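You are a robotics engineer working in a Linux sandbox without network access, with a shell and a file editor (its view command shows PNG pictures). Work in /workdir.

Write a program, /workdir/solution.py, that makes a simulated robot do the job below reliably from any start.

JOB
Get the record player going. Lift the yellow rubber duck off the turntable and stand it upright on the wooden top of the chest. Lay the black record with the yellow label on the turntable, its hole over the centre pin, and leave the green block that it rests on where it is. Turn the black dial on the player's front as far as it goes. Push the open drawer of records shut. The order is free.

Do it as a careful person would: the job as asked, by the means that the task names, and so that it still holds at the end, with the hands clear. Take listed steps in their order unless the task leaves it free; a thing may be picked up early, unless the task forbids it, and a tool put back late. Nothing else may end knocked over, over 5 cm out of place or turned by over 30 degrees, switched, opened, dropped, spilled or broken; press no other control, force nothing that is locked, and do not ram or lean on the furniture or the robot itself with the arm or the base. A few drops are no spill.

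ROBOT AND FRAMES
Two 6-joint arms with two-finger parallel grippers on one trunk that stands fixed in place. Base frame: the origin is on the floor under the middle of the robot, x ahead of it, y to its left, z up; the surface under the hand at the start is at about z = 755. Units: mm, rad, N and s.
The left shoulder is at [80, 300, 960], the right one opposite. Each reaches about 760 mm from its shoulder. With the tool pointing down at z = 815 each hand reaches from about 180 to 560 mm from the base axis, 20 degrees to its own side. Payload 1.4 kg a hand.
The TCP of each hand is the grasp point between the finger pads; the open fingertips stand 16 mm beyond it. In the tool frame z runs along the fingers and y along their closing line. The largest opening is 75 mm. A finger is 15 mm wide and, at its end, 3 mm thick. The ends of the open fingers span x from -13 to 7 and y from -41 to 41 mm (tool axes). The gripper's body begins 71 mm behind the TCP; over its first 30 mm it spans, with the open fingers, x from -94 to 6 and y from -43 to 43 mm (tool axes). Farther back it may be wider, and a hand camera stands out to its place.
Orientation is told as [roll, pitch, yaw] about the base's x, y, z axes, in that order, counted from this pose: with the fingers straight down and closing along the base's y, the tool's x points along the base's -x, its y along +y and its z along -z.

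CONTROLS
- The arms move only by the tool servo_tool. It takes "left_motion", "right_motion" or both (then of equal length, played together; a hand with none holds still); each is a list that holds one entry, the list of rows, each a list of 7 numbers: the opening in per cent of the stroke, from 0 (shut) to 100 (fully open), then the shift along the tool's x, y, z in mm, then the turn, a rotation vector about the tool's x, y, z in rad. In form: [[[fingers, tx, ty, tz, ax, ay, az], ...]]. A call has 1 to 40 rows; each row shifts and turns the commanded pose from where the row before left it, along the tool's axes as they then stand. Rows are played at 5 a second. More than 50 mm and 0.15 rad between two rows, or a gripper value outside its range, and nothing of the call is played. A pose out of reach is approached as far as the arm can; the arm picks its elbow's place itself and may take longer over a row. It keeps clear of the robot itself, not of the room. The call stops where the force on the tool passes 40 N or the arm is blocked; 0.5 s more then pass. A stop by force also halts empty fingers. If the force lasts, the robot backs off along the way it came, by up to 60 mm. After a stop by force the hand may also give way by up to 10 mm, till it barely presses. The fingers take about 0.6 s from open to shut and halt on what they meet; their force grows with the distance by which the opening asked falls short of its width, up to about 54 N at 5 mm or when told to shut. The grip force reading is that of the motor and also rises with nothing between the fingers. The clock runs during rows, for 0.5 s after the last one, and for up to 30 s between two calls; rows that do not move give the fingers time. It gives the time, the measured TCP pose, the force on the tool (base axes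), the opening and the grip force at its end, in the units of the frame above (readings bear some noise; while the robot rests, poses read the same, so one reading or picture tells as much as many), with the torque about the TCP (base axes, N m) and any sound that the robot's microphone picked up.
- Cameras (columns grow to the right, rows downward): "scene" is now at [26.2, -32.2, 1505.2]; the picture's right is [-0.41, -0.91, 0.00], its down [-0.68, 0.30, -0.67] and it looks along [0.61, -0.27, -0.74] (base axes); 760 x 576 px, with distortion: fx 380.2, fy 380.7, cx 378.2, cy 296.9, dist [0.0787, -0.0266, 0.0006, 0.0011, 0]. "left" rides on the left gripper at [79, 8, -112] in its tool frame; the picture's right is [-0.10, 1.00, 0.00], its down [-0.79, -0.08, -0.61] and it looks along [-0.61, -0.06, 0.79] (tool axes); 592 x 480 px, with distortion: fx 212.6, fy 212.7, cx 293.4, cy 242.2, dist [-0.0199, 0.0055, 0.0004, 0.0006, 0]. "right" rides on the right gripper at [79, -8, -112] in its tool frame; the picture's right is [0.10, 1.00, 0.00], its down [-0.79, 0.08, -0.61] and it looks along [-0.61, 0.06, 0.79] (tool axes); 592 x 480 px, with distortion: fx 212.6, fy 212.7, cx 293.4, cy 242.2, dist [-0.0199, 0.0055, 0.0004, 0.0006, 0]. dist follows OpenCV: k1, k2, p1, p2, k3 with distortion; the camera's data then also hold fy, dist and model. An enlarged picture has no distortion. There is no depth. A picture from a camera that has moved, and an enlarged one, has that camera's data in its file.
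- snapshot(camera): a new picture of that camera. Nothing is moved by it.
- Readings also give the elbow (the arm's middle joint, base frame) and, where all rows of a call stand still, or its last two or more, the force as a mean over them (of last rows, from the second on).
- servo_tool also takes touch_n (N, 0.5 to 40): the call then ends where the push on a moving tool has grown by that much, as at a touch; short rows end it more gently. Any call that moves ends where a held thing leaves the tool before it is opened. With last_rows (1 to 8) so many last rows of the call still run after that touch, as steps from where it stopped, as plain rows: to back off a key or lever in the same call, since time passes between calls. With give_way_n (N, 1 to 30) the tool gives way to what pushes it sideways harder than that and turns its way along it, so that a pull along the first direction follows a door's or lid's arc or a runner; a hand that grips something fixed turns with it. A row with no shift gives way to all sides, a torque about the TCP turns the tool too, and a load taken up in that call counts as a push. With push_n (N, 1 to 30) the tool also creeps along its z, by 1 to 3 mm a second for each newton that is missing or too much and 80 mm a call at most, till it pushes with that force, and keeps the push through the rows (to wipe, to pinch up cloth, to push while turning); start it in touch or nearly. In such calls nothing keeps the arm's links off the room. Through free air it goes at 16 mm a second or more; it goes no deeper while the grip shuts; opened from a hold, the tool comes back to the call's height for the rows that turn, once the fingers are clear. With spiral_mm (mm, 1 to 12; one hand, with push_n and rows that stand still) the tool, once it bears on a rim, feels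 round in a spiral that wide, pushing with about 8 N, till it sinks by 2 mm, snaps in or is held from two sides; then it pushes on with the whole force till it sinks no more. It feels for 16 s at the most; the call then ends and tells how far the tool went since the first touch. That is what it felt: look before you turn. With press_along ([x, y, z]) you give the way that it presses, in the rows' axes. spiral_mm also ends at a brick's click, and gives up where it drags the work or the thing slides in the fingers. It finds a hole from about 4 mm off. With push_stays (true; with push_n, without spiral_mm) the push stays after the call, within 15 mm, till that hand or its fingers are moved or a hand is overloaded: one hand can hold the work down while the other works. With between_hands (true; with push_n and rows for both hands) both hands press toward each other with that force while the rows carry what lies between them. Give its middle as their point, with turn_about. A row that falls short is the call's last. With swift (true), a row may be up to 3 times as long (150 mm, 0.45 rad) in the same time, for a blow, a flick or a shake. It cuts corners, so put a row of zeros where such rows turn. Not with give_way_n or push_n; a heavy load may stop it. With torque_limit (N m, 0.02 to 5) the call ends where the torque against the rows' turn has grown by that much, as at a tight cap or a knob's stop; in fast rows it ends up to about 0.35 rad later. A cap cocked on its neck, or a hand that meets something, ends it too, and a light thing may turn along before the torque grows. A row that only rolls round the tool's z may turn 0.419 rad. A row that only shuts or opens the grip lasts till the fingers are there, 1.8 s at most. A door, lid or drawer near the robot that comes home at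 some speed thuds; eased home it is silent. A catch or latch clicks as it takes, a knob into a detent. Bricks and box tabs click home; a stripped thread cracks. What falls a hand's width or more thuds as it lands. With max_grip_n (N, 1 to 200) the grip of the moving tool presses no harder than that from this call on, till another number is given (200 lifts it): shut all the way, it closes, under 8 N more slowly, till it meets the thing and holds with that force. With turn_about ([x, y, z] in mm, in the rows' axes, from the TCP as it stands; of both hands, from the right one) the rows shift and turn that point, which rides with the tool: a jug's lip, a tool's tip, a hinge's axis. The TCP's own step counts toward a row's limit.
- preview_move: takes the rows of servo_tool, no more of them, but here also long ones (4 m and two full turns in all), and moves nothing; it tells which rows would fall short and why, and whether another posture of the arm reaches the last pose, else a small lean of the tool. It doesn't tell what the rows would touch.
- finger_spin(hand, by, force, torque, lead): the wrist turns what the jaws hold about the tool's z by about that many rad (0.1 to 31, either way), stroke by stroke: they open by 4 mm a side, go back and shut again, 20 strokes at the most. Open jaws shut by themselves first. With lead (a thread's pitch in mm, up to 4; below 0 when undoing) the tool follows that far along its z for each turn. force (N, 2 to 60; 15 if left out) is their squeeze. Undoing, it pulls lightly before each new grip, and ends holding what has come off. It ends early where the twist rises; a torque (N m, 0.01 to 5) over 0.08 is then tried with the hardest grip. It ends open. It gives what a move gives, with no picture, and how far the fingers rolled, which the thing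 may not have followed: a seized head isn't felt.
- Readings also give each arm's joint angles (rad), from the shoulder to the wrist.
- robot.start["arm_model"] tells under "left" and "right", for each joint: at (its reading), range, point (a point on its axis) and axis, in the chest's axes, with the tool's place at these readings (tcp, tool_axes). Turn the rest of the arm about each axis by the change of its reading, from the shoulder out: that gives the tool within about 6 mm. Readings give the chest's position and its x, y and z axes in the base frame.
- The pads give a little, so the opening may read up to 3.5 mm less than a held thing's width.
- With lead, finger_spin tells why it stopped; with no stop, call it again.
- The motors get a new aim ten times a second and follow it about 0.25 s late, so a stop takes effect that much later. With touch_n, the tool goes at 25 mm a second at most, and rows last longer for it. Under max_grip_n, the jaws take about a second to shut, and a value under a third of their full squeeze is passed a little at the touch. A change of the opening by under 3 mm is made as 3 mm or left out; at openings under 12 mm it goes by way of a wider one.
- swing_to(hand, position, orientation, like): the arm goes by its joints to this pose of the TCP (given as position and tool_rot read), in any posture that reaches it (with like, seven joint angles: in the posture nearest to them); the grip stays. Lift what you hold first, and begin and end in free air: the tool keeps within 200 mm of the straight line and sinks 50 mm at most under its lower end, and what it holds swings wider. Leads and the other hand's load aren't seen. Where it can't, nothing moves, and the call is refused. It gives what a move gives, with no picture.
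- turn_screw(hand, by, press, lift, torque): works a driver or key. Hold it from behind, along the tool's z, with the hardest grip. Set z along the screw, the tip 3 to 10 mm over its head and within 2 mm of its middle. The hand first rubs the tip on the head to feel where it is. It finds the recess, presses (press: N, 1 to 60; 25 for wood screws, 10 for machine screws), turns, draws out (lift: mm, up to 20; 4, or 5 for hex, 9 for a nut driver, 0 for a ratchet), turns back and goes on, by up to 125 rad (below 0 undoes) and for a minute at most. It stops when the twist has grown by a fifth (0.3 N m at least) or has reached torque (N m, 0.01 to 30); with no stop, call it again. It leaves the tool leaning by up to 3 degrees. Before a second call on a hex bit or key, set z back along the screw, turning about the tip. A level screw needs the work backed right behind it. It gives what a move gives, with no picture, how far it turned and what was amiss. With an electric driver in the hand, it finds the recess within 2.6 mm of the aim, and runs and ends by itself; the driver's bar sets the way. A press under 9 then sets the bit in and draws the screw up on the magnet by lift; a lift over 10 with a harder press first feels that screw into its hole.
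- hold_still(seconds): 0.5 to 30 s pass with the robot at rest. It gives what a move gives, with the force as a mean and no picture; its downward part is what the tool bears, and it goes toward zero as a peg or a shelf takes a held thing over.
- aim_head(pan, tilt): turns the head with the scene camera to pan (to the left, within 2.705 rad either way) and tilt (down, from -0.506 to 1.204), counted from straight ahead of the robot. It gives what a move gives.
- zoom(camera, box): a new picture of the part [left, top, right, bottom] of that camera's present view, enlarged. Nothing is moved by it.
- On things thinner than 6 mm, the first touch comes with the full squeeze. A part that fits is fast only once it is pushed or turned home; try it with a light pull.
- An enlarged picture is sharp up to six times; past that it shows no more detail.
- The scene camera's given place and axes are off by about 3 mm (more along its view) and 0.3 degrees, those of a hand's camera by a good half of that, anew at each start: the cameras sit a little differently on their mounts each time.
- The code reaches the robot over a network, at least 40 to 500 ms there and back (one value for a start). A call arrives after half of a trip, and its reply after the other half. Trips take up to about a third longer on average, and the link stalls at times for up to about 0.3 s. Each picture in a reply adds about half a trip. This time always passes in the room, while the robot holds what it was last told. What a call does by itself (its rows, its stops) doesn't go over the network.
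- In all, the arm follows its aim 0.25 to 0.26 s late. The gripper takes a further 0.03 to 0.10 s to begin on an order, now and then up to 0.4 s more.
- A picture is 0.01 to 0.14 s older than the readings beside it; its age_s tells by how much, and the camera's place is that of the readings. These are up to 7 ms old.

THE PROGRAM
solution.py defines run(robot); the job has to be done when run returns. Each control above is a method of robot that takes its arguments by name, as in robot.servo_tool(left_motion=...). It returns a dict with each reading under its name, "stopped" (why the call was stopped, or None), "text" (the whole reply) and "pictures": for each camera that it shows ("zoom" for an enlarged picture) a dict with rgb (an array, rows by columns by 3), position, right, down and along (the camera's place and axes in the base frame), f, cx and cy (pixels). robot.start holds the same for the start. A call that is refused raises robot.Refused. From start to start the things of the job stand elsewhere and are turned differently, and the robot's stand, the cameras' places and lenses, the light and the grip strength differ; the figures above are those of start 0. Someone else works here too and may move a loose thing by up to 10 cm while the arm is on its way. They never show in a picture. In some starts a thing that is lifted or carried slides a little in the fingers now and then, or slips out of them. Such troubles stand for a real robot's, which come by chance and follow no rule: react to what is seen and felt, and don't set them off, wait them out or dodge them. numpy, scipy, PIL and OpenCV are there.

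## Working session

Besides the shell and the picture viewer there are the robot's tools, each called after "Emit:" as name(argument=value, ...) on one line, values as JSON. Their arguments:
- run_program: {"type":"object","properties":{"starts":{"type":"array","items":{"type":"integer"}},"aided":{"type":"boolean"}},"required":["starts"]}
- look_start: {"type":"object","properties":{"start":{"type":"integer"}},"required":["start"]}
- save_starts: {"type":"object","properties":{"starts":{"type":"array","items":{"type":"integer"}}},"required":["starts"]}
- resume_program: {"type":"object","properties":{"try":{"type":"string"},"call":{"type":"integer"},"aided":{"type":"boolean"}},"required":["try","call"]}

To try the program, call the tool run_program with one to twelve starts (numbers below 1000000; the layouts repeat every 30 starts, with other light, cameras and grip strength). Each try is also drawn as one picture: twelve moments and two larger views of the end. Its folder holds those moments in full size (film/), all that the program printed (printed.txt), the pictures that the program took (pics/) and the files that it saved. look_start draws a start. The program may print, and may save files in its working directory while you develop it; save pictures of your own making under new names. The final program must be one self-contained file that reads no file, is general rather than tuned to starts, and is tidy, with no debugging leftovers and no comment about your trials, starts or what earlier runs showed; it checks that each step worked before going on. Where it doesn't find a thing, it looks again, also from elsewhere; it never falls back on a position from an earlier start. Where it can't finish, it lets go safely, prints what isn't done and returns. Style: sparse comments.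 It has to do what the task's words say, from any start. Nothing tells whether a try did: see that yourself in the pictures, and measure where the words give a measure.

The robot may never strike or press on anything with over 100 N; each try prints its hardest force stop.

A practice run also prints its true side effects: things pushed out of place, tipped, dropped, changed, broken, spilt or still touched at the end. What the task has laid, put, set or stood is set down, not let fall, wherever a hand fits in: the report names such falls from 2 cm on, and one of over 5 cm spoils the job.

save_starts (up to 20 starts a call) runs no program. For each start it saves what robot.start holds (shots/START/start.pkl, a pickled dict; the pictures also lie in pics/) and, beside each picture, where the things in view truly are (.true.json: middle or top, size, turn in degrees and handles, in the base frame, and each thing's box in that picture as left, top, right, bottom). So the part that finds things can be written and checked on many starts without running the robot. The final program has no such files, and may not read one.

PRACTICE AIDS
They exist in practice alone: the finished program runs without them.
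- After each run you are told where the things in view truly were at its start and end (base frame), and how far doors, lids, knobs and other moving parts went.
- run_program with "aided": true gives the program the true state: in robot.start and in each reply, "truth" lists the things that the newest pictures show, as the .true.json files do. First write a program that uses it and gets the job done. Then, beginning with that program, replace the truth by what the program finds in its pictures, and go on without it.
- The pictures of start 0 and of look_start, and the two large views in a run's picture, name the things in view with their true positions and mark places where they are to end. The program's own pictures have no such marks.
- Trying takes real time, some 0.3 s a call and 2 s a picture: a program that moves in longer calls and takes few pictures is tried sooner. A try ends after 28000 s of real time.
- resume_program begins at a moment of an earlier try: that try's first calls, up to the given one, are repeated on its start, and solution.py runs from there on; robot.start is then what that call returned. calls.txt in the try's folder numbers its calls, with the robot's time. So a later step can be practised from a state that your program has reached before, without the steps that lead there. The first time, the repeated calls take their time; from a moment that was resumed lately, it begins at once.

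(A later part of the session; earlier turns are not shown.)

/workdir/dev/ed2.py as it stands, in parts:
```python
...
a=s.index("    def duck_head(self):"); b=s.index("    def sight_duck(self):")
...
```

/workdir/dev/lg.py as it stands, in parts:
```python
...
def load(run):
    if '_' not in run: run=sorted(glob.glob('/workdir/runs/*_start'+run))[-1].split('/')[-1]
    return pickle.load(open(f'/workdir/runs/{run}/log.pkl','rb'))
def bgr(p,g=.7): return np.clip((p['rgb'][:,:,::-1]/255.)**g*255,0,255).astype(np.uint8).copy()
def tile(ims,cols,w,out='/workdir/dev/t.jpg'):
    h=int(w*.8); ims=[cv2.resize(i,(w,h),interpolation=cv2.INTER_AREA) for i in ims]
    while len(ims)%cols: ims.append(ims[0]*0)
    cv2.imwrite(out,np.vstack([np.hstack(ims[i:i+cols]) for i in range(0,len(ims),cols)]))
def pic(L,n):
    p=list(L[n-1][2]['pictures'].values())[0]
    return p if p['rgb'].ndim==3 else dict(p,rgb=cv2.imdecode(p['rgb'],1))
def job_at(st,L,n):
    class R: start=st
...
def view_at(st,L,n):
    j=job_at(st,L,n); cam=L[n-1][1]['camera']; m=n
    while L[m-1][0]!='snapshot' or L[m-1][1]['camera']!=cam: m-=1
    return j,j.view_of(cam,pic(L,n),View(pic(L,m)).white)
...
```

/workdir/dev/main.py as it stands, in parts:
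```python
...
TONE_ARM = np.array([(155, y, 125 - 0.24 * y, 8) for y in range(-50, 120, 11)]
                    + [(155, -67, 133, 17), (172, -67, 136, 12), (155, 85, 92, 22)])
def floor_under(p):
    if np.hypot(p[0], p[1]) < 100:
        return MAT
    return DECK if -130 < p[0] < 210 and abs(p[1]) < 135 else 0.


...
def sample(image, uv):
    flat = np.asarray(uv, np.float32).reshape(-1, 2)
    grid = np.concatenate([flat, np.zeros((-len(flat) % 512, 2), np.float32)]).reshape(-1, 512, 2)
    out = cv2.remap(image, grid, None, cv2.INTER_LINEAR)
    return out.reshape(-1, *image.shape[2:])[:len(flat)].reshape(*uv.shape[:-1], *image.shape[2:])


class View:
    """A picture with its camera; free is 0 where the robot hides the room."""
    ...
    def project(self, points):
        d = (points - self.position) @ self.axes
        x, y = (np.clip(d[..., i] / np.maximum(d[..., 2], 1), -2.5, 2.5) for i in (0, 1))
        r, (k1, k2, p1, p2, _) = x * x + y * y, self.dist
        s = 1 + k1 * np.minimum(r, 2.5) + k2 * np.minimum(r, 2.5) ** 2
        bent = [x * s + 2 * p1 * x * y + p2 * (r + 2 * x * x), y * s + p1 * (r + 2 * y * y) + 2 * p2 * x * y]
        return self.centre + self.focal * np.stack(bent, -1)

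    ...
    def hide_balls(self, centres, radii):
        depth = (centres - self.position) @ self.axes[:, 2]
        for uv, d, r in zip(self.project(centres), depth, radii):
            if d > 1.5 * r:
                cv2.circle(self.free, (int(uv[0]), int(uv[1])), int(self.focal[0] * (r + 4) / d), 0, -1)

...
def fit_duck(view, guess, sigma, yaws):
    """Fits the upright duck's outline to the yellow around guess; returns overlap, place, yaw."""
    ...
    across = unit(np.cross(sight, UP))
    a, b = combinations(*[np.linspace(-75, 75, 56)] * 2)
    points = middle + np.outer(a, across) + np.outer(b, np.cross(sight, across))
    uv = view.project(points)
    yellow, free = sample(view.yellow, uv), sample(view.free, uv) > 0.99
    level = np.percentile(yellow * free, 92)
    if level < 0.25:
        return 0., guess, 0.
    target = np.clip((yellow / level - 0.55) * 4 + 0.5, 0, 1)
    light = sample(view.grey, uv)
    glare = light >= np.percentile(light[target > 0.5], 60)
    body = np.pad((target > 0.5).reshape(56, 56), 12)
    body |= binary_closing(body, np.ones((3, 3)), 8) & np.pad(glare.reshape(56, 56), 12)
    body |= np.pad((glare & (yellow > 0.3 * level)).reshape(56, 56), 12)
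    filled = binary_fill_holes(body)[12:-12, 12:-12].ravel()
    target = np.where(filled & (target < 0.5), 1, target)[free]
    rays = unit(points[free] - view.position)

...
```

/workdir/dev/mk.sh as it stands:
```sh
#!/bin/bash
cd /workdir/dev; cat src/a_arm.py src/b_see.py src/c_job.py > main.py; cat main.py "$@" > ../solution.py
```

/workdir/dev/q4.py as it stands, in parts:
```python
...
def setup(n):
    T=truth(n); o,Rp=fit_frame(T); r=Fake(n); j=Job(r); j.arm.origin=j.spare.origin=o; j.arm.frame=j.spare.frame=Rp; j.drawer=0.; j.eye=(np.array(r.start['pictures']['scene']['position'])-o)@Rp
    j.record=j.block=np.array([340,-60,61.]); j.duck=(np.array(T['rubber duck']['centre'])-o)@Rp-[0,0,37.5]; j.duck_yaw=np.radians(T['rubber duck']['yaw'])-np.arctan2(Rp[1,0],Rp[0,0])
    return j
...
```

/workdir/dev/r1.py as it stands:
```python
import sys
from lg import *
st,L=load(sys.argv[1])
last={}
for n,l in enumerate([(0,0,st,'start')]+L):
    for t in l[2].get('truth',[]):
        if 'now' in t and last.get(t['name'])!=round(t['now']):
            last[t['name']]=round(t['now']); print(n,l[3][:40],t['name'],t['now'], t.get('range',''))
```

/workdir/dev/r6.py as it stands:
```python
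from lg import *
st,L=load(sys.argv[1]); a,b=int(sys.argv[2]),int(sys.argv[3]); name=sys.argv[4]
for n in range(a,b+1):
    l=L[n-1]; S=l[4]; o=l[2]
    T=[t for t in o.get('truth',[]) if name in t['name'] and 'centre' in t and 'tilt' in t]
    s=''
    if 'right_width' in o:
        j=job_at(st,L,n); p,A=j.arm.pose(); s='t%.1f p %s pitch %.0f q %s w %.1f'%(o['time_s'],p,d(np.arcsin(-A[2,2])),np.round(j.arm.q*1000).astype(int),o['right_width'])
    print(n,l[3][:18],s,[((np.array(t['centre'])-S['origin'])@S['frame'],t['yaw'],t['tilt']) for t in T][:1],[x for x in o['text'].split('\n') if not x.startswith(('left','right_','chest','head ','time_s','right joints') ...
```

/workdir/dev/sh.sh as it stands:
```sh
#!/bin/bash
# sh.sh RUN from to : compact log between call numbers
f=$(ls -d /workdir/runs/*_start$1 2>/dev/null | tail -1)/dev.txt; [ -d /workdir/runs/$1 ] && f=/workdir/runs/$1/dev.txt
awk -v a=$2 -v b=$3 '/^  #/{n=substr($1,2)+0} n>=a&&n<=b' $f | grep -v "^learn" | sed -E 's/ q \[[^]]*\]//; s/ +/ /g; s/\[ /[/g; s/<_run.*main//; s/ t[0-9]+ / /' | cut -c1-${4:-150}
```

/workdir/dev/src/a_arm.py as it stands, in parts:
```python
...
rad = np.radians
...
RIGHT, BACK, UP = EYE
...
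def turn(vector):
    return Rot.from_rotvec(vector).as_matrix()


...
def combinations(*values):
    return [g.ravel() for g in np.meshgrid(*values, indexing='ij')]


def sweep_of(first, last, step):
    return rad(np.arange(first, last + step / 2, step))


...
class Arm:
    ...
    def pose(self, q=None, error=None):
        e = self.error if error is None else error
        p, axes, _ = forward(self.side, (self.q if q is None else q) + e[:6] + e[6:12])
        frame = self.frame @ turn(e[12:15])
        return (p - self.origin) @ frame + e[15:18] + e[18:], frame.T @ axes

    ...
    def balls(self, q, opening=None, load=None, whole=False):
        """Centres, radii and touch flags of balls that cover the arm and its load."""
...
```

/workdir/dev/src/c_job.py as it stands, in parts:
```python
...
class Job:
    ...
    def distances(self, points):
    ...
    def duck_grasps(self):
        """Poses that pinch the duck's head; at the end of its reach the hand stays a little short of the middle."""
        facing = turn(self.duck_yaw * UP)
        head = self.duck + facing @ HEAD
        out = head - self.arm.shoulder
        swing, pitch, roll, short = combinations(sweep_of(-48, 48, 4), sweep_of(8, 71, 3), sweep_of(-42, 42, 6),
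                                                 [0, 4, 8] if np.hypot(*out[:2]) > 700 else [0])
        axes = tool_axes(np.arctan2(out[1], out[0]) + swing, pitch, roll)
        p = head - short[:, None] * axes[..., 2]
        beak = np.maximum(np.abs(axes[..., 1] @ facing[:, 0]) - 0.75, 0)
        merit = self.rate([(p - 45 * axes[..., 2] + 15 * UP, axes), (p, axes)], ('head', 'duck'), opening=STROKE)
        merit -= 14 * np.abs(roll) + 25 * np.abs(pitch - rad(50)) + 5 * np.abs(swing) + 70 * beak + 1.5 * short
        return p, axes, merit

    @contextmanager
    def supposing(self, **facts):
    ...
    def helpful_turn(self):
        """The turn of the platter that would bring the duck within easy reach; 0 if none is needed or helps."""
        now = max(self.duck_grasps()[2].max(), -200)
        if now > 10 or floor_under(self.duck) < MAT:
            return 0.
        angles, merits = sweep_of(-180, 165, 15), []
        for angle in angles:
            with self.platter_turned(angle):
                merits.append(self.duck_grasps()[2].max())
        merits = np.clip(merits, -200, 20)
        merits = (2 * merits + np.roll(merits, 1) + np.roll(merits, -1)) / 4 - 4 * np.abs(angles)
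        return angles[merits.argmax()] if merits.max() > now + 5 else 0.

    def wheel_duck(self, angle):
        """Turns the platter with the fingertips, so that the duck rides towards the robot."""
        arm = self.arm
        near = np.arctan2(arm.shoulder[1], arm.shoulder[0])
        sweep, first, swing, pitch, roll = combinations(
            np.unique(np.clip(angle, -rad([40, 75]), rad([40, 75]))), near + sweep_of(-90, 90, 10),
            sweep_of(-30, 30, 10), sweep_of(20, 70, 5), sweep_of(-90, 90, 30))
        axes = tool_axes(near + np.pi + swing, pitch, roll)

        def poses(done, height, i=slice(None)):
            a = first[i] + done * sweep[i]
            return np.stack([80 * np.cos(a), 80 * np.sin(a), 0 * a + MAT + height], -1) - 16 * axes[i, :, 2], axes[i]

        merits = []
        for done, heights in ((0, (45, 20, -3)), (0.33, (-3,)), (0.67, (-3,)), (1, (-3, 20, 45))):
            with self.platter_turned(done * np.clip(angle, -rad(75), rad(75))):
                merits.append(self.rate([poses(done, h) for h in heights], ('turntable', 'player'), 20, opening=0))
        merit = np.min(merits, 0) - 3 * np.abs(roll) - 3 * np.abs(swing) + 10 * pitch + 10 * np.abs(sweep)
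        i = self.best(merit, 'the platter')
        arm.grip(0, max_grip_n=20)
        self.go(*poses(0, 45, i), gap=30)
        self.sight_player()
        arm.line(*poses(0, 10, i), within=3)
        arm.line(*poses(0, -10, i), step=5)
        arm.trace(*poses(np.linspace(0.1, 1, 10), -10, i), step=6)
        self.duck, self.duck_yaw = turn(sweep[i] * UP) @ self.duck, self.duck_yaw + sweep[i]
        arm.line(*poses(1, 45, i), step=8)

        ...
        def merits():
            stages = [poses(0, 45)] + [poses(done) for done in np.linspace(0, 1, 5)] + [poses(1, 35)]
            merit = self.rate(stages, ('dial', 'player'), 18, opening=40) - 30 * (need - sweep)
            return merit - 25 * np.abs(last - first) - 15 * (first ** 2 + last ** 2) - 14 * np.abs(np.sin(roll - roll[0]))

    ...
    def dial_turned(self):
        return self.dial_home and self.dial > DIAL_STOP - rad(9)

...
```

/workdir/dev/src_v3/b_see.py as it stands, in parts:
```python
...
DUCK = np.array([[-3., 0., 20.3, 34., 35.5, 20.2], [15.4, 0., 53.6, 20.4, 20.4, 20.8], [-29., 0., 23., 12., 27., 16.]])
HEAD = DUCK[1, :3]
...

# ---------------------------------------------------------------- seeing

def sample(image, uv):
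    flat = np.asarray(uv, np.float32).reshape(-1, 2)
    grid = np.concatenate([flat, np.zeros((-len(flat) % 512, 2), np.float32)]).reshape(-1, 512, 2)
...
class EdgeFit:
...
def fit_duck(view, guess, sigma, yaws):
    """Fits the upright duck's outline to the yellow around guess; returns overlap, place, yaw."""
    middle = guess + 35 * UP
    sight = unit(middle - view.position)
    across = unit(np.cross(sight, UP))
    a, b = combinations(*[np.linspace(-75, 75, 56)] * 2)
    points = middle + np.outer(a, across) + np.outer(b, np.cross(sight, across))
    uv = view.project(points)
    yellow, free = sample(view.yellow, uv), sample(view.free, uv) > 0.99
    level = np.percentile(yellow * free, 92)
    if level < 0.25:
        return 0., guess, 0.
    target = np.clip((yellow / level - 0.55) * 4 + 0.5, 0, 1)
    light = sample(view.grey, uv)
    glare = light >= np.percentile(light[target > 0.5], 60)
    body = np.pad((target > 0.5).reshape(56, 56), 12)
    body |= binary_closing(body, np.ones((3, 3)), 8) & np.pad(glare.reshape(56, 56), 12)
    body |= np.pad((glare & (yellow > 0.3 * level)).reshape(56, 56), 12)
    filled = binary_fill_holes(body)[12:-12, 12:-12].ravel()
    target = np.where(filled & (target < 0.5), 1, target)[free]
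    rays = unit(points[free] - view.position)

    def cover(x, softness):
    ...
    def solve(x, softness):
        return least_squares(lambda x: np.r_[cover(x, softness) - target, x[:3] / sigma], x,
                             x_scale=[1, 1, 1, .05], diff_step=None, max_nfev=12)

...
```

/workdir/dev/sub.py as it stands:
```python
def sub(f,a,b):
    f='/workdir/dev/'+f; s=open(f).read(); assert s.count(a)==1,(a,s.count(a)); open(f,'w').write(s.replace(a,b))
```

```bash
cd /workdir/dev; ./sh.sh 38 30 40 | cut -c1-130 | grep -v "find_\|scan"; python r1.py 38 | awk '$1<125' | grep turnt; cat > r7.py <<'E'
from lg import *
st,L=load('38')
ims=[]
for n in (97,100):
    j,v=view_at(st,L,n); im=bgr(pic(L,n)); ims.append(im[60:420,70:520])
for n in (101,103):
    j=job_at(st,L,n); a=j.arm; C,R,T=a.balls(a.q); p,A=a.pose()
    for k in ('duck','head'):
        g=j.distances(C)[k]-R
        for i in np.argsort(g)[:3]: print(n,k,round(g[i],1),(C[i]-p)@A,R[i],T[i])
tile(ims,2,600)
E
python r7.py
```

```text
 #30 grip<wheel_duck<pick_duck<move 1 p [267.1 77.8 307. ] F [-4 3 2] T [3 8 -8] w 0.0 10 
 #31 go<wheel_duck<pick_duck<move_d 18 p [37.2 -85.3 141.6] F [5 -2 2] T [-8 1 3] w 0.0 11 
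 #32 settle<go<wheel_duck<pick_duck 1 p [39.3 -86.6 133.2] F [2 1 1] T [-2 -3 7] w 0.0 10 
go [39.1 -85.8 134.5] az 131 pitch 20 yz -0.0 
 #33 snapshot right sight_player<wheel_duck<pick_d 
fit_player 188/251 [0. -0. -0.3] [-0.5 -1. 2.4] strain 1 
 #34 line<wheel_duck<pick_duck<move 3 p [40.3 -87.4 99.5] F [4 -1 3] T [-5 -11 4] w 0.0 10 
 #35 line<wheel_duck<pick_duck<move 5 p [35.8 -82.7 94.5] F [8 -2 3] T [3 -3 9] w 0.0 10 
 #36 wheel_duck<pick_duck<move_duck 23 p [-19.8 -86.9 96.5] F [13 -2 3] T [3 8 4] w 0.0 10 
 #37 line<wheel_duck<pick_duck<move 5 p [-14.5 -87. 129.6] F [0 -1 -2] T [3 10 -6] w 0.0 10 
 #38 park<survey<pick_duck<move_duc 21 p [267.9 75.8 305.2] F [-6 5 2] T [-2 -4 1] w 0.0 10 
fit_player 303/334 [-0. 0. -0.] [0. 0. -0.] strain 0 
0 start turntable -0.0 
47 line<wheel_duck<pick_duck<move_duck turntable 0.8 
49 line<wheel_duck<pick_duck<move_duck turntable -0.2 
87 line<wheel_duck<pick_duck<move_duck turntable 1.1 
88 wheel_duck<pick_duck<move_duck turntable 2.1 
101 line<reach_for_duck<pick_duck<move_duck turntable -3.1 
103 settle<line<reach_for_duck<pick_duck<mov turntable -7.4 
104 grip<pick_duck<move_duck turntable -12.5 
117 settle<line<reach_for_duck<pick_duck<mov turntable -13.2 
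118 grip<pick_duck<move_duck turntable -43.3 
119 line<pick_duck<move_duck turntable -42.5 
101 duck -3.7 [  5. -39.  12.] 1.5 True
101 duck 1.3 [ -1. -39.  12.] 1.5 True
101 duck 2.9 [  5. -40.  -8.] 2.5 True
101 head 14.7 [  5. -39.  12.] 1.5 True
101 head 14.8 [  5. -40.  -8.] 2.5 True
101 head 15.3 [ -1. -39.  12.] 1.5 True
103 duck -9.4 [  5. -39.  12.] 1.5 True
103 duck -4.3 [ -1. -39.  12.] 1.5 True
103 duck -2.7 [  5. -40.  -8.] 2.5 True
103 head 15.7 [  5. -40.  -8.] 2.5 True
103 head 16.7 [ -8.5 -40.   -8. ] 2.5 True
103 head 16.9 [ -1. -39.  12.] 1.5 True
```

View /workdir/dev/t.jpg

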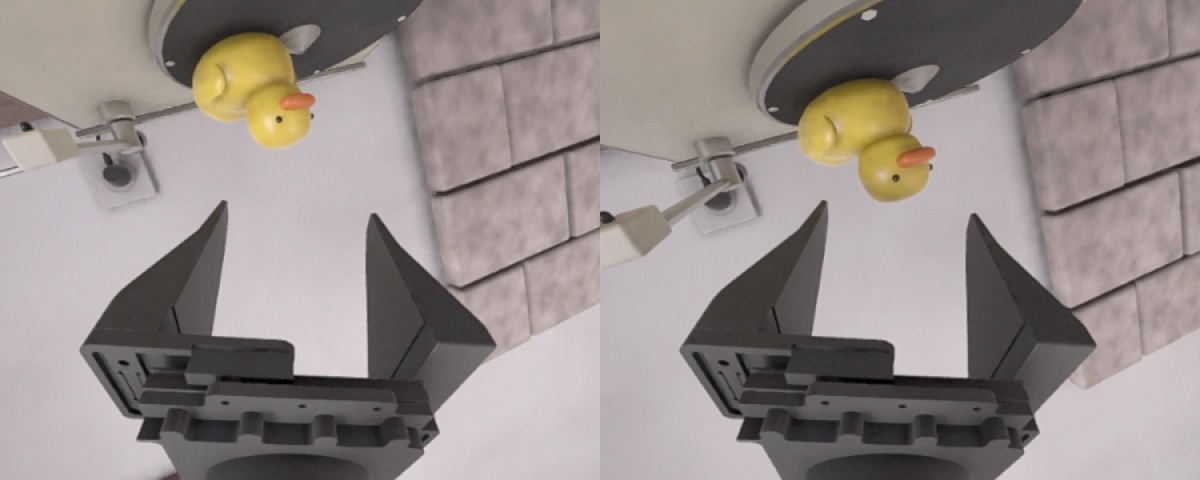

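```bash
cd /workdir/dev; cat > r8.py <<'E'
from lg import *
import os
for run in ['012_start30','012_start31','011_start9','013_start36','013_start38','013_start42','013_start43','013_start58']:
    st,L=load(run); now=0; 
    if len(L[-1][4]['error'])!=21: continue
    for n,l in enumerate(L,1):
        old=now
        for t in l[2].get('truth',[]):
            if t['name']=='turntable' and 'now' in t: now=t['now']
        if l[3].startswith('wheel_duck'):
            s=''
            for m in (n-1,n):
                j=job_at(st,L,m); a=j.arm; j.duck=None; p,A=a.pose(); C,R,T=a.balls(a.q)
                tip=p+A@[7,0,16]
                s+=' tip r%.0f a%.0f z%.0f %s'%(np.hypot(*tip[:2]),d(np.arctan2(tip[1],tip[0])),tip[2],{k[:4]:(round((dd-R+1000*T).min()),((C-p)@A)[(dd-R+1000*T).argmin()].round().tolist()) for k,dd in j.distances(C).items() if (dd-R+1000*T).min()<10})
            print(run[-2:],n,'pitch %.0f roll %.0f turned %.0f'%(d(np.arcsin(-A[2,2])),d(np.arcsin(A[2,1])),now-old),s)
E
python r8.py
```

```text
30 37 pitch 23 roll -67 turned 62  tip r82 a1 z86 {'tone': (-1, [30.0, -8.0, -131.0])} tip r76 a-68 z91 {}
30 50 pitch 23 roll 28 turned 1  tip r78 a-69 z85 {} tip r79 a-72 z85 {}
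30 63 pitch 22 roll 29 turned -0  tip r80 a-70 z84 {} tip r76 a-68 z84 {}
31 36 pitch 38 roll -52 turned 48  tip r75 a-31 z86 {'tone': (-4, [1.0, 37.0, -76.0])} tip r69 a-88 z87 {}
31 48 pitch 23 roll 1 turned 0  tip r77 a-87 z83 {} tip r78 a-91 z84 {}
31 60 pitch 23 roll 1 turned 0  tip r78 a-87 z85 {} tip r80 a-90 z84 {}
36 36 pitch 28 roll -49 turned -31  tip r80 a-55 z84 {} tip r80 a-23 z83 {}
38 36 pitch 18 roll 1 turned 0  tip r78 a-70 z83 {'dial': (7, [79.0, -8.0, -121.0])} tip r82 a-110 z85 {}
38 48 pitch 18 roll 1 turned 0  tip r78 a-71 z83 {'dial': (7, [79.0, -8.0, -121.0])} tip r83 a-111 z84 {}
38 62 pitch 18 roll 1 turned 0  tip r79 a-71 z83 {'dial': (8, [79.0, -8.0, -121.0])} tip r82 a-111 z84 {}
38 76 pitch 18 roll 1 turned 0  tip r81 a-71 z83 {'dial': (9, [79.0, -8.0, -121.0])} tip r84 a-110 z84 {}
38 88 pitch 18 roll 1 turned 1  tip r79 a-70 z83 {'dial': (7, [79.0, -8.0, -121.0])} tip r82 a-110 z83 {}
42 35 pitch 23 roll 2 turned 0  tip r77 a-53 z83 {} tip r80 a-94 z87 {}
42 47 pitch 23 roll 2 turned 0  tip r77 a-53 z82 {} tip r80 a-95 z87 {}
42 59 pitch 23 roll 2 turned 0  tip r76 a-53 z84 {} tip r81 a-94 z86 {}
42 71 pitch 23 roll 2 turned 0  tip r76 a-52 z83 {} tip r80 a-95 z87 {}
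42 83 pitch 23 roll 2 turned 0  tip r77 a-53 z83 {} tip r81 a-95 z87 {}
43 36 pitch 18 roll 2 turned 0  tip r79 a-94 z87 {} tip r75 a-53 z86 {}
43 50 pitch 17 roll 2 turned 0  tip r80 a-93 z86 {} tip r74 a-54 z87 {}
43 64 pitch 17 roll 2 turned 0  tip r79 a-93 z87 {} tip r73 a-53 z87 {}
43 76 pitch 17 roll 2 turned 0  tip r79 a-92 z86 {} tip r73 a-54 z86 {}
43 88 pitch 17 roll 2 turned 0  tip r81 a-93 z86 {} tip r74 a-53 z87 {}
58 36 pitch 23 roll 2 turned 0  tip r77 a-48 z86 {} tip r81 a-89 z85 {}
58 48 pitch 23 roll 2 turned 0  tip r77 a-49 z85 {} tip r81 a-89 z86 {}
58 60 pitch 23 roll 2 turned 0  tip r77 a-47 z85 {} tip r80 a-89 z86 {}
58 72 pitch 23 roll 2 turned 0  tip r76 a-49 z86 {} tip r81 a-89 z87 {}
58 84 pitch 23 roll 2 turned 0  tip r77 a-49 z85 {} tip r80 a-89 z86 {}
```

```bash
cd /workdir/dev; python r6.py 43 32 37 xx | cut -c1-150; python r6.py 36 32 37 xx | cut -c1-150; ./sh.sh 43 32 37 | grep -v fit; python - <<'E'
from lg import *
st,L=load('43')
for n in (34,35): print(np.round(np.array(L[n-1][1]['right_motion'][0])*[1,1,1,1,100,100,100],1))
E
ls ../runs/013_start43/film ../runs/013_start42/film ../runs/013_start58/film | tr '\n' ' '; for s in 43 42 58 38; do grep -E "^  #[0-9]+ t[0-9]+ wheel" ../runs/013_start$s/dev.txt | awk '{printf "%s ", $2}'; echo; done
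```

```text
32 go<wheel_duck<pick t99.2 p [  7.3 -95.4 135.5] pitch 20 q [ 562 1129  885   45 2265  278] w 0.0 [] []
33 sight_player<wheel  [] 
34 line<wheel_duck<pi t101.0 p [  8.1 -93.8 100.8] pitch 20 q [ 559 1182  925  -56 2267  281] w 0.0 [] []
35 line<wheel_duck<pi t102.7 p [  0.6 -90.1  98.2] pitch 18 q [ 557 1215  901 -110 2267  281] w 0.0 [] []
36 wheel_duck<pick_du t107.4 p [ 52.1 -71.   97.5] pitch 18 q [ 497 1019 1318 -365 2217  244] w 0.0 [] []
37 line<wheel_duck<pi t109.1 p [ 59.5 -75.6 129.9] pitch 20 q [ 499  929 1304 -201 2213  244] w 0.0 [] []
32 go<wheel_duck<pick t100.6 p [ 50.5 -80.8 140.3] pitch 30 q [ 630 1164  731  312 2225 -607] w 0.3 [] []
33 sight_player<wheel  [] 
34 line<wheel_duck<pi t102.9 p [ 51.5 -78.7 101.5] pitch 30 q [ 628 1201  801  206 2232 -606] w 0.3 [] []
35 line<wheel_duck<pi t104.5 p [ 47.7 -78.7  95.2] pitch 29 q [ 630 1218  806  161 2236 -602] w 0.3 [] []
36 wheel_duck<pick_du t108.0 p [ 75.  -45.2  93.6] pitch 28 q [ 562 1114 1035    0 2189 -654] w 0.0 [] []
37 line<wheel_duck<pi t110.0 p [ 80.1 -48.1 133.4] pitch 30 q [ 562 1042  988  159 2180 -653] w 0.3 [] []
 #32 go<wheel_duck<pick_duck<move_d 16 p [7.3 -95.4 135.5] F [2 0 2] T [-7 -14 6] w 0.0 0 
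go [6.4 -93.1 134.5] az 119 pitch 20 yz 0.0 
 #33 snapshot right sight_player<wheel_duck<pick_d 
 #34 line<wheel_duck<pick_duck<move 3 p [8.1 -93.8 100.8] F [-3 1 3] T [-11 -7 8] w 0.0 0 
 #35 line<wheel_duck<pick_duck<move 5 p [0.6 -90.1 98.2] F [6 -1 4] T [-1 -5 4] w 0.0 0 
 #36 wheel_duck<pick_duck<move_duck 20 p [52.1 -71. 97.5] F [-6 1 0] T [-2 5 -5] w 0.0 0 
 #37 line<wheel_duck<pick_duck<move 5 p [59.5 -75.6 129.9] F [0 0 -4] T [7 9 -2] w 0.0 0 
[[ 0.  14.6 -2.9  5.1  0.6  0.7 -0.4]
 [ 0.  10.4 -0.8  6.   0.3 -0.3  0.4]
 [ 0.  10.4 -0.9  6.   0.3 -0.3  0.4]]
[[ 0.  -3.3  0.9  0.  -0.3 -0.9  0.7]
 [ 0.   3.4  0.5  1.7 -0.1 -0.1  0.1]
 [ 0.   3.9  0.3  1.7 -0.  -0.  -0. ]
 [ 0.   3.9  0.3  1.7 -0.  -0.  -0. ]
 [ 0.   3.9  0.3  1.7 -0.  -0.  -0. ]]
../runs/013_start42/film: 00_0s.png 01_21s.png 02_44s.png 03_68s.png 04_116s.png 05_169s.png 06_222s.png 07_281s.png 08_352s.png 09_413s.png 10_453s.png 11_512s.png  ../runs/013_start43/film: 00_0s.png 01_20s.png 02_43s.png 03_62s.png 04_115s.png 05_157s.png 06_219s.png 07_274s.png 08_334s.png 09_409s.png 10_456s.png 11_508s.png  ../runs/013_start58/film: 00_0s.png 01_21s.png 02_45s.png 03_68s.png 04_117s.png 05_172s.png 06_226s.png 07_288s.png 08_361s.png 09_434s.png 10_462s.png 11_517s.png t107 t163 t219 t272 t326 
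t116 t169 t222 t274 t327 
t116 t172 t226 t281 t336 
t110 t164 t219 t274 t328 
```

```bash
cd /workdir/dev; grep -E "^go" ../runs/011_start9/dev.txt | head -5; cat > ed5.py <<'E'
from sub import sub
f='src/c_job.py'
sub(f,"""        merit -= 14 * np.abs(roll) + 25 * np.abs(pitch - rad(50)) + 5 * np.abs(swing) + 70 * beak + 1.5 * short
""","""        merit -= 14 * np.abs(roll) + 25 * np.abs(pitch - rad(50)) + 5 * np.abs(swing) + 70 * beak + 1.5 * short
        tips = p[:, None] + np.stack(combinations([7], [-38, -28, 28, 38], [-16, 0, 16]), 1) @ np.swapaxes(axes, 1, 2)
        merit -= 2.5 * np.maximum(8 - body_distance((tips - self.duck) @ facing).min(1), 0)
""")
sub(f,"p = head - short[:, None] * axes[..., 2]","p = head + 2 * UP - short[:, None] * axes[..., 2]")
sub('src/b_see.py',"""

# ---------------------------------------------------------------- seeing
""",'''

def body_distance(points):
    """From the duck's body, for points in the duck's own axes."""
    offset = points - DUCK[0, :3]
    size = np.linalg.norm(offset / DUCK[0, 3:], axis=-1)
    return (size - 1) * size / np.linalg.norm(offset / DUCK[0, 3:] ** 2, axis=-1)


# ---------------------------------------------------------------- seeing
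''')
E
python ed5.py; ./mk.sh hook.py; cat > q6.py <<'E'
from q4 import *
def gaps(j,q,touch,**shape):
    C,R,T=j.arm.balls(q,**shape)
    return {k:int((dd-R+1000*(T&(k in touch))).min()) for k,dd in j.distances(C).items() if (dd-R+1000*(T&(k in touch))).min()<20}
def show(j):
    P,axes,m=j.duck_grasps(); i=m.argmax(); A=axes[i]; h=P[i]; F=turn(j.duck_yaw*UP)
    q,sl=j.arm.solve(np.array([h-45*A[:,2]+15*UP,h-22*A[:,2]+7*UP,h]),A)
    tips=h+np.stack(combinations([7], [-38, -28, 28, 38], [-16, 0, 16]), 1)@A.T
    return '%.0f pitch %.0f roll %.0f beak %.2f short %.0f body %.0f slack %.0f %s'%(m[i],d(np.arcsin(-A[2,2])),d(np.arcsin(A[2,1])),abs(A[:,1]@F[:,0]),(j.duck+F@HEAD+2*UP-h)@A[:,2],body_distance((tips-j.duck)@F).min(),sl.min(),gaps(j,q,('head','duck'),opening=75))
if __name__=='__main__':
  for n in ss:
    j=setup(n); s=show(j); print(n,s)
E
python q6.py
```

```text
go [  74.1 -282.2  -87.2] az 105 pitch 10 yz 0.0 
go [  6.5 -88.8 137. ] az 128 pitch 30 yz -60.0 
go [  6.5 -88.8 137. ] az 128 pitch 30 yz -60.0 
go [  8.3 -87.2 137. ] az 138 pitch 30 yz -48.6 
go [ 82.  -69.4 203.2] az 128 pitch 26 yz 0.0 
0 -68 pitch 17 roll 17 beak 0.95 short 8 body -2 slack 2 {'player': 13, 'tone arm': 9}
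1 1 pitch 20 roll 17 beak 0.01 short 0 body 8 slack 20 {'player': 19, 'tone arm': 12, 'duck': 16}
2 27 pitch 50 roll 11 beak 0.73 short 0 body 8 slack 70 {}
3 -10 pitch 17 roll -6 beak 0.97 short 0 body 8 slack 25 {'player': 12, 'tone arm': 12}
4 16 pitch 29 roll 5 beak 0.57 short 0 body 7 slack 23 {'tone arm': 19}
5 26 pitch 41 roll 9 beak 0.73 short 0 body 9 slack 23 {}
6 -7 pitch 20 roll -17 beak 0.92 short 0 body 12 slack 7 {}
7 12 pitch 23 roll -6 beak 0.31 short 0 body 9 slack 29 {'tone arm': 17}
8 4 pitch 23 roll -11 beak 0.91 short 0 body 9 slack 25 {}
9 -inf pitch 8 roll -41 beak 0.19 short 0 body -9 slack -106 {'player': 12, 'turntable': 12}
10 18 pitch 29 roll -10 beak 0.77 short 0 body 8 slack 27 {}
11 11 pitch 20 roll -0 beak 0.67 short 0 body 10 slack 28 {'player': 17, 'tone arm': 17}
12 -12 pitch 20 roll 28 beak 0.88 short 0 body 8 slack 8 {'tone arm': 18}
13 -11 pitch 20 roll 22 beak 0.65 short 8 body 8 slack 3 {}
14 14 pitch 23 roll 6 beak 0.24 short 0 body 8 slack 25 {'tone arm': 19}
15 28 pitch 50 roll -8 beak 0.57 short 0 body 8 slack 39 {}
16 15 pitch 23 roll 11 beak 0.16 short 0 body 12 slack 27 {}
17 -22 pitch 17 roll 6 beak 0.64 short 8 body 8 slack 1 {'player': 12, 'tone arm': 11}
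18 28 pitch 50 roll 8 beak 0.57 short 0 body 8 slack 71 {}
20 23 pitch 26 roll 0 beak 0.71 short 0 body 8 slack 31 {}
21 34 pitch 50 roll 0 beak 0.18 short 0 body 8 slack 52 {}
22 4 pitch 20 roll -6 beak 0.46 short 0 body 9 slack 20 {'player': 19, 'tone arm': 14}
23 17 pitch 23 roll -6 beak 0.65 short 0 body 7 slack 24 {}
24 25 pitch 29 roll 0 beak 0.66 short 0 body 8 slack 25 {}
25 15 pitch 26 roll 5 beak 0.38 short 0 body 8 slack 26 {'tone arm': 18}
26 6 pitch 29 roll -10 beak 0.98 short 0 body 9 slack 27 {}
27 35 pitch 50 roll -0 beak 0.05 short 0 body 10 slack 27 {}
28 -7 pitch 17 roll 17 beak 0.12 short 0 body 9 slack 11 {'player': 12, 'turntable': 13, 'tone arm': 13, 'duck': 15}
29 27 pitch 50 roll 0 beak 0.00 short 0 body 7 slack 83 {}
```

```bash
cd /workdir/dev; cat > ed6.py <<'E'
from sub import sub
f='src/c_job.py'
sub(f,"if now > 10 or floor_under","if now > 3 or floor_under")
sub(f,"sweep_of(-180, 165, 15), []","sweep_of(-180, 160, 20), []")
sub(f,"if merits.max() > now + 5 else","if merits.max() > now + 8 else")
sub(f,"sweep_of(20, 70, 5), sweep_of(-90, 90, 30))","sweep_of(20, 70, 5), rad([-90, -75, -60, 60, 75, 90]))")
sub(f,'''        """Turns the platter with the fingertips, so''','''        """Turns the platter with the flat of a fingertip, so''')
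E
python ed6.py; ./mk.sh hook.py; grep -n "duck_spot" ../runs/013_start44/dev.txt;  ./sh.sh 44 48 70 | grep -v "find_label\|fit_player" | cut -c1-110
```

```text
74:duck_spot [350.  150.   55.2] az 142 pitch 27 yz 26.4 [1.6s]
 #48 snapshot scene scan<survey TRUE duck [325 159 38] y-12 t0
 #49 zoom scene scan<survey 
 #50 zoom scene scan<survey 
find_duck 0.65 [325.9 153. 0.6] 32 
 #51 zoom scene scan<survey 
fit_duck 0.65 [325.2 155.1 1. ] 364 
 #52 park<survey 20 p [258.8 -153.3 614.5] F [-2 2 3] T [-8 2 1] w 65.9 0 
 #53 snapshot scene scan<survey 
 #54 zoom scene scan<survey 
 #55 zoom scene scan<survey 
find_duck 0.67 [326.1 153.6 0.6] 35 
 #56 zoom scene scan<survey 
fit_duck 0.65 [325.2 155. 1. ] 364 
 #57 park<survey 21 p [720.9 -117. 704.7] F [-3 1 1] T [-3 -3 -5] w 65.9 0 
 #58 snapshot scene scan<survey 
 #59 zoom scene scan<survey 
 #60 zoom scene scan<survey 
find_duck 0.67 [326.9 153.2 0.6] 34 
 #61 zoom scene scan<survey 
fit_duck 0.65 [325.3 154.6 1. ] 364 
survey duck None -43 record [339.8 -59.3 60.9] n [0. -0.] drawer 0.0 [6.2s]
Hitch: the duck is not in sight.
 #62 snapshot scene scan<survey 
 #63 zoom scene scan<survey 
 #64 zoom scene scan<survey 
find_duck 0.67 [326.6 154.2 0.6] 33 
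 #65 zoom scene scan<survey 
fit_duck 0.65 [325.1 155.2 1. ] 363 
 #66 park<survey 8 p [524.7 -97.4 705.6] F [2 1 1] T [1 1 10] w 65.9 0 
 #67 snapshot scene scan<survey 
 #68 zoom scene scan<survey 
 #69 zoom scene scan<survey 
find_duck 0.64 [326.6 153.5 0.6] 33 
 #70 zoom scene scan<survey 
fit_duck 0.64 [325.1 154.9 1. ] 3 
```

```bash
cd /workdir/dev; python - <<'E'
from lg import *
st,L=load('44')
j,v=view_at(st,L,51)
y=np.clip(v.yellow*400,0,255).astype(np.uint8)
tile([bgr(pic(L,48)),bgr(pic(L,51)),np.dstack([y]*3)],3,450)
print(v.white, v.rgb[20,20],v.rgb[500,100],v.rgb[288,380],v.yellow[500,100],v.yellow[288,380])
E
```

```text
[1.1 1.  0.9] [148.7 147.8 148.9] [39.2 26.2 14.7] [144.2 109.   20.8] 0.21292137 0.55409807
```

View /workdir/dev/t.jpg

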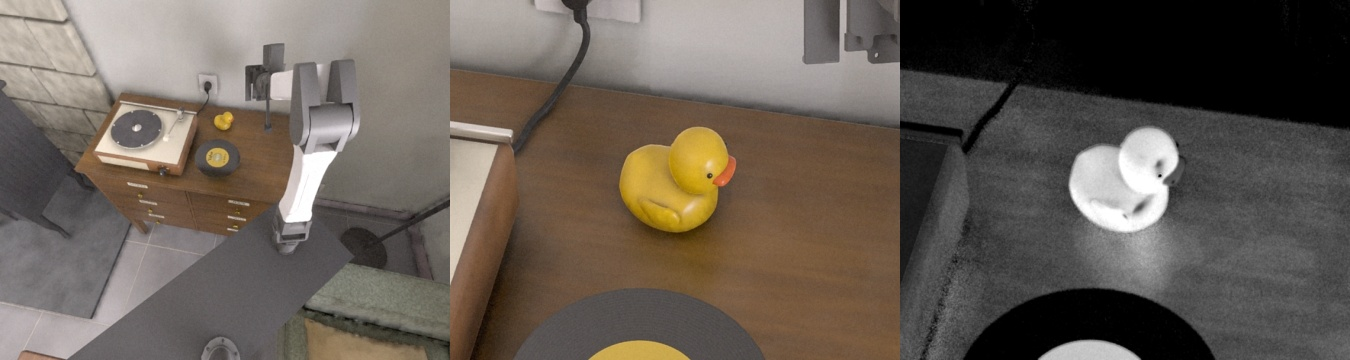

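```bash
cd /workdir/dev; cat > d2.py <<'E'
from lg import *
import os
def build():
    D=[]
    for run in sorted(os.listdir('/workdir/runs')):
        if run<'012' or not os.path.exists(f'/workdir/runs/{run}/log.pkl'): continue
        st,L=load(run); seen=set()
        for n,l in enumerate(L,1):
            if l[0] not in('zoom','snapshot'): continue
            T=[t for t in l[2].get('truth',[]) if t['name']=='rubber duck']
            if not T: continue
            S=l[4]; c=(np.array(T[0]['centre'])-S['origin'])@S['frame']; yaw=rad(T[0]['yaw'])-np.arctan2(S['frame'][1,0],S['frame'][0,0])
            if 'sight_duck' in l[3]: kind='hand'
            elif l[0]=='zoom' and l[3].startswith('scan'): kind='scene'
            else: continue
            key=(kind,tuple(np.round(c/20)))
            if kind=='scene' and key in seen: continue
            j,v=view_at(st,L,n)
            if kind=='scene' and (np.linalg.norm(v.project(c)-v.size/2)>60 or v.focal[0]<1500): continue
            if kind=='hand': v.hide_balls(TONE_ARM[:, :3], TONE_ARM[:, 3])
            seen.add(key); v.rgb=None
            for k in ('grey','chroma','yellow','free'): setattr(v,k,getattr(v,k).astype(np.float16))
            D.append((run,n,kind,vars(v),c,yaw,T[0]['tilt']))
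    pickle.dump(D,open('ducks.pkl','wb'))
def views():
    for run,n,kind,vv,c,yaw,tilt in pickle.load(open('ducks.pkl','rb')):
        v=View.__new__(View); vars(v).update({k:(x.astype(np.float32) if getattr(x,'dtype',0)==np.float16 else x) for k,x in vv.items()})
        yield run,n,kind,v,c,yaw,tilt
if __name__=='__main__':
    if 'build' in sys.argv: build()
    R={}
    for run,n,kind,v,c,yaw,tilt in views():
        if tilt>5: continue
        g=np.r_[c[:2],floor_under(c)]
        o,p,y=fit_duck(v,g+[2,-2,0],[10,10,1] if kind=='scene' else [1,1,1],yaw+rad([20,-40,40,-80,80]))
        R.setdefault((kind,g[2]),[]).append((o,np.linalg.norm((p-g)[:2]),abs((d(y-yaw)+180)%360-180),int(run[9:]),n))
    for k,r in R.items():
        r=np.array(r); print(k,len(r),'overlap',np.round(np.percentile(r[:,0],[0,10,50])*100),'pos',np.percentile(r[:,1],[50,90,100]),'yaw',np.percentile(r[:,2],[50,90,100]),r[r[:,0].argsort()[:3],3:].astype(int).tolist())
E
python d2.py build; cp main.py main0.py
python - <<'E'
from sub import sub
sub('main.py',"""    target = np.clip((yellow / level - 0.55) * 4 + 0.5, 0, 1)
""","""    ground = np.percentile(yellow[free], 45)
    target = np.clip(((yellow - ground) / (level - ground + 1e-3) - 0.55) * 4 + 0.5, 0, 1)
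""")
E
python d2.py; cp main0.py main.py
python - <<'E'
from sub import sub
sub('main.py',"""    target = np.clip((yellow / level - 0.55) * 4 + 0.5, 0, 1)
""","""    chroma = sample(view.chroma, uv)
    target = np.clip(np.minimum(yellow / level - 0.55, chroma / np.percentile(chroma * free, 92) - 0.4) * 4 + 0.5, 0, 1)
""")
E
python d2.py; cp main0.py main.py
```

```text
('scene', np.float64(84.0)) 28 overlap [84. 87. 90.] pos [ 5.5  8.4 10.5] yaw [ 4.1  9.9 11. ] [[36, 42], [31, 42], [43, 7]]
('hand', np.float64(84.0)) 46 overlap [75. 85. 89.] pos [4.  6.1 6.8] yaw [  3.3  10.4 166.4] [[44, 33], [44, 35], [46, 34]]
('scene', np.float64(0.0)) 22 overlap [65. 85. 90.] pos [ 5.9 10.7 13.4] yaw [ 4.5 35.  55.7] [[44, 51], [43, 115], [46, 53]]
('scene', np.float64(84.0)) 28 overlap [84. 87. 90.] pos [ 5.5  8.4 10.6] yaw [ 4.1  9.5 10.9] [[36, 42], [31, 42], [52, 7]]
('hand', np.float64(84.0)) 46 overlap [75. 85. 89.] pos [3.9 6.1 6.8] yaw [ 3.1  9.3 39.1] [[44, 33], [44, 35], [46, 34]]
('scene', np.float64(0.0)) 22 overlap [85. 90. 91.] pos [ 5.8 10.7 13.4] yaw [ 3.  34.8 55.5] [[44, 51], [38, 133], [40, 73]]
('scene', np.float64(84.0)) 28 overlap [85. 89. 91.] pos [ 4.9  7.9 10.9] yaw [3.9 8.1 8.7] [[36, 42], [48, 7], [43, 7]]
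('hand', np.float64(84.0)) 46 overlap [75. 86. 90.] pos [3.5 5.8 6.5] yaw [  2.5  13.7 166.4] [[44, 33], [44, 35], [46, 34]]
('scene', np.float64(0.0)) 22 overlap [89. 91. 92.] pos [ 5.5 10.4 13.3] yaw [ 2.4 32.6 55. ] [[44, 51], [38, 133], [40, 73]]
```

```bash
cd /workdir/dev; python - <<'E'
from sub import sub
sub('src/b_see.py',"""    yellow, free = sample(view.yellow, uv), sample(view.free, uv) > 0.99
    level = np.percentile(yellow * free, 92)
    if level < 0.25:
        return 0., guess, 0.
    target = np.clip((yellow / level - 0.55) * 4 + 0.5, 0, 1)
    light = sample(view.grey, uv)
""","""    yellow, chroma, light = (sample(image, uv) for image in (view.yellow, view.chroma, view.grey))
    free = sample(view.free, uv) > 0.99
    ground, level = np.percentile(yellow * free, [45, 92])
    if level < max(0.25, ground + 0.05):
        return 0., guess, 0.
    pure, strong = (yellow - ground) / (level - ground), chroma / np.percentile(chroma * free, 92)
    target = np.clip(4 * np.minimum(pure - 0.52, strong - 0.38) + 0.5, 0, 1)
""")
sub('src/c_job.py',"DIAL_STOP - rad(9)","DIAL_STOP - rad(15)")
E
./mk.sh hook.py; python d2.py; python fake.py 0 3 9 12 13 move_duck
```

```text
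('scene', np.float64(84.0)) 28 overlap [85. 88. 91.] pos [ 4.9  8.  10.8] yaw [3.9 8.3 8.9] [[36, 42], [52, 7], [48, 7]]
('hand', np.float64(84.0)) 46 overlap [76. 87. 90.] pos [3.6 5.8 6.6] yaw [  2.5  13.  166.5] [[44, 33], [44, 35], [46, 34]]
('scene', np.float64(0.0)) 22 overlap [89. 91. 92.] pos [ 5.5 10.5 13.4] yaw [ 2.2 32.7 54.9] [[44, 51], [38, 133], [40, 73]]
0 [27][-11][-11][17]duck 23s play:-10 tone:7 head:11 duck:7 | 
3 [-10][-11][17]duck 19s play:8 tone:9 | 
9 [40][38][10][10][25]duck 52s play:-3 | 
12 [35][5][5][17]duck 33s play:-8 tone:7 | 
13 [36][36][11][11][23]duck 69s ches:11 play:-8 tone:11 | 
```

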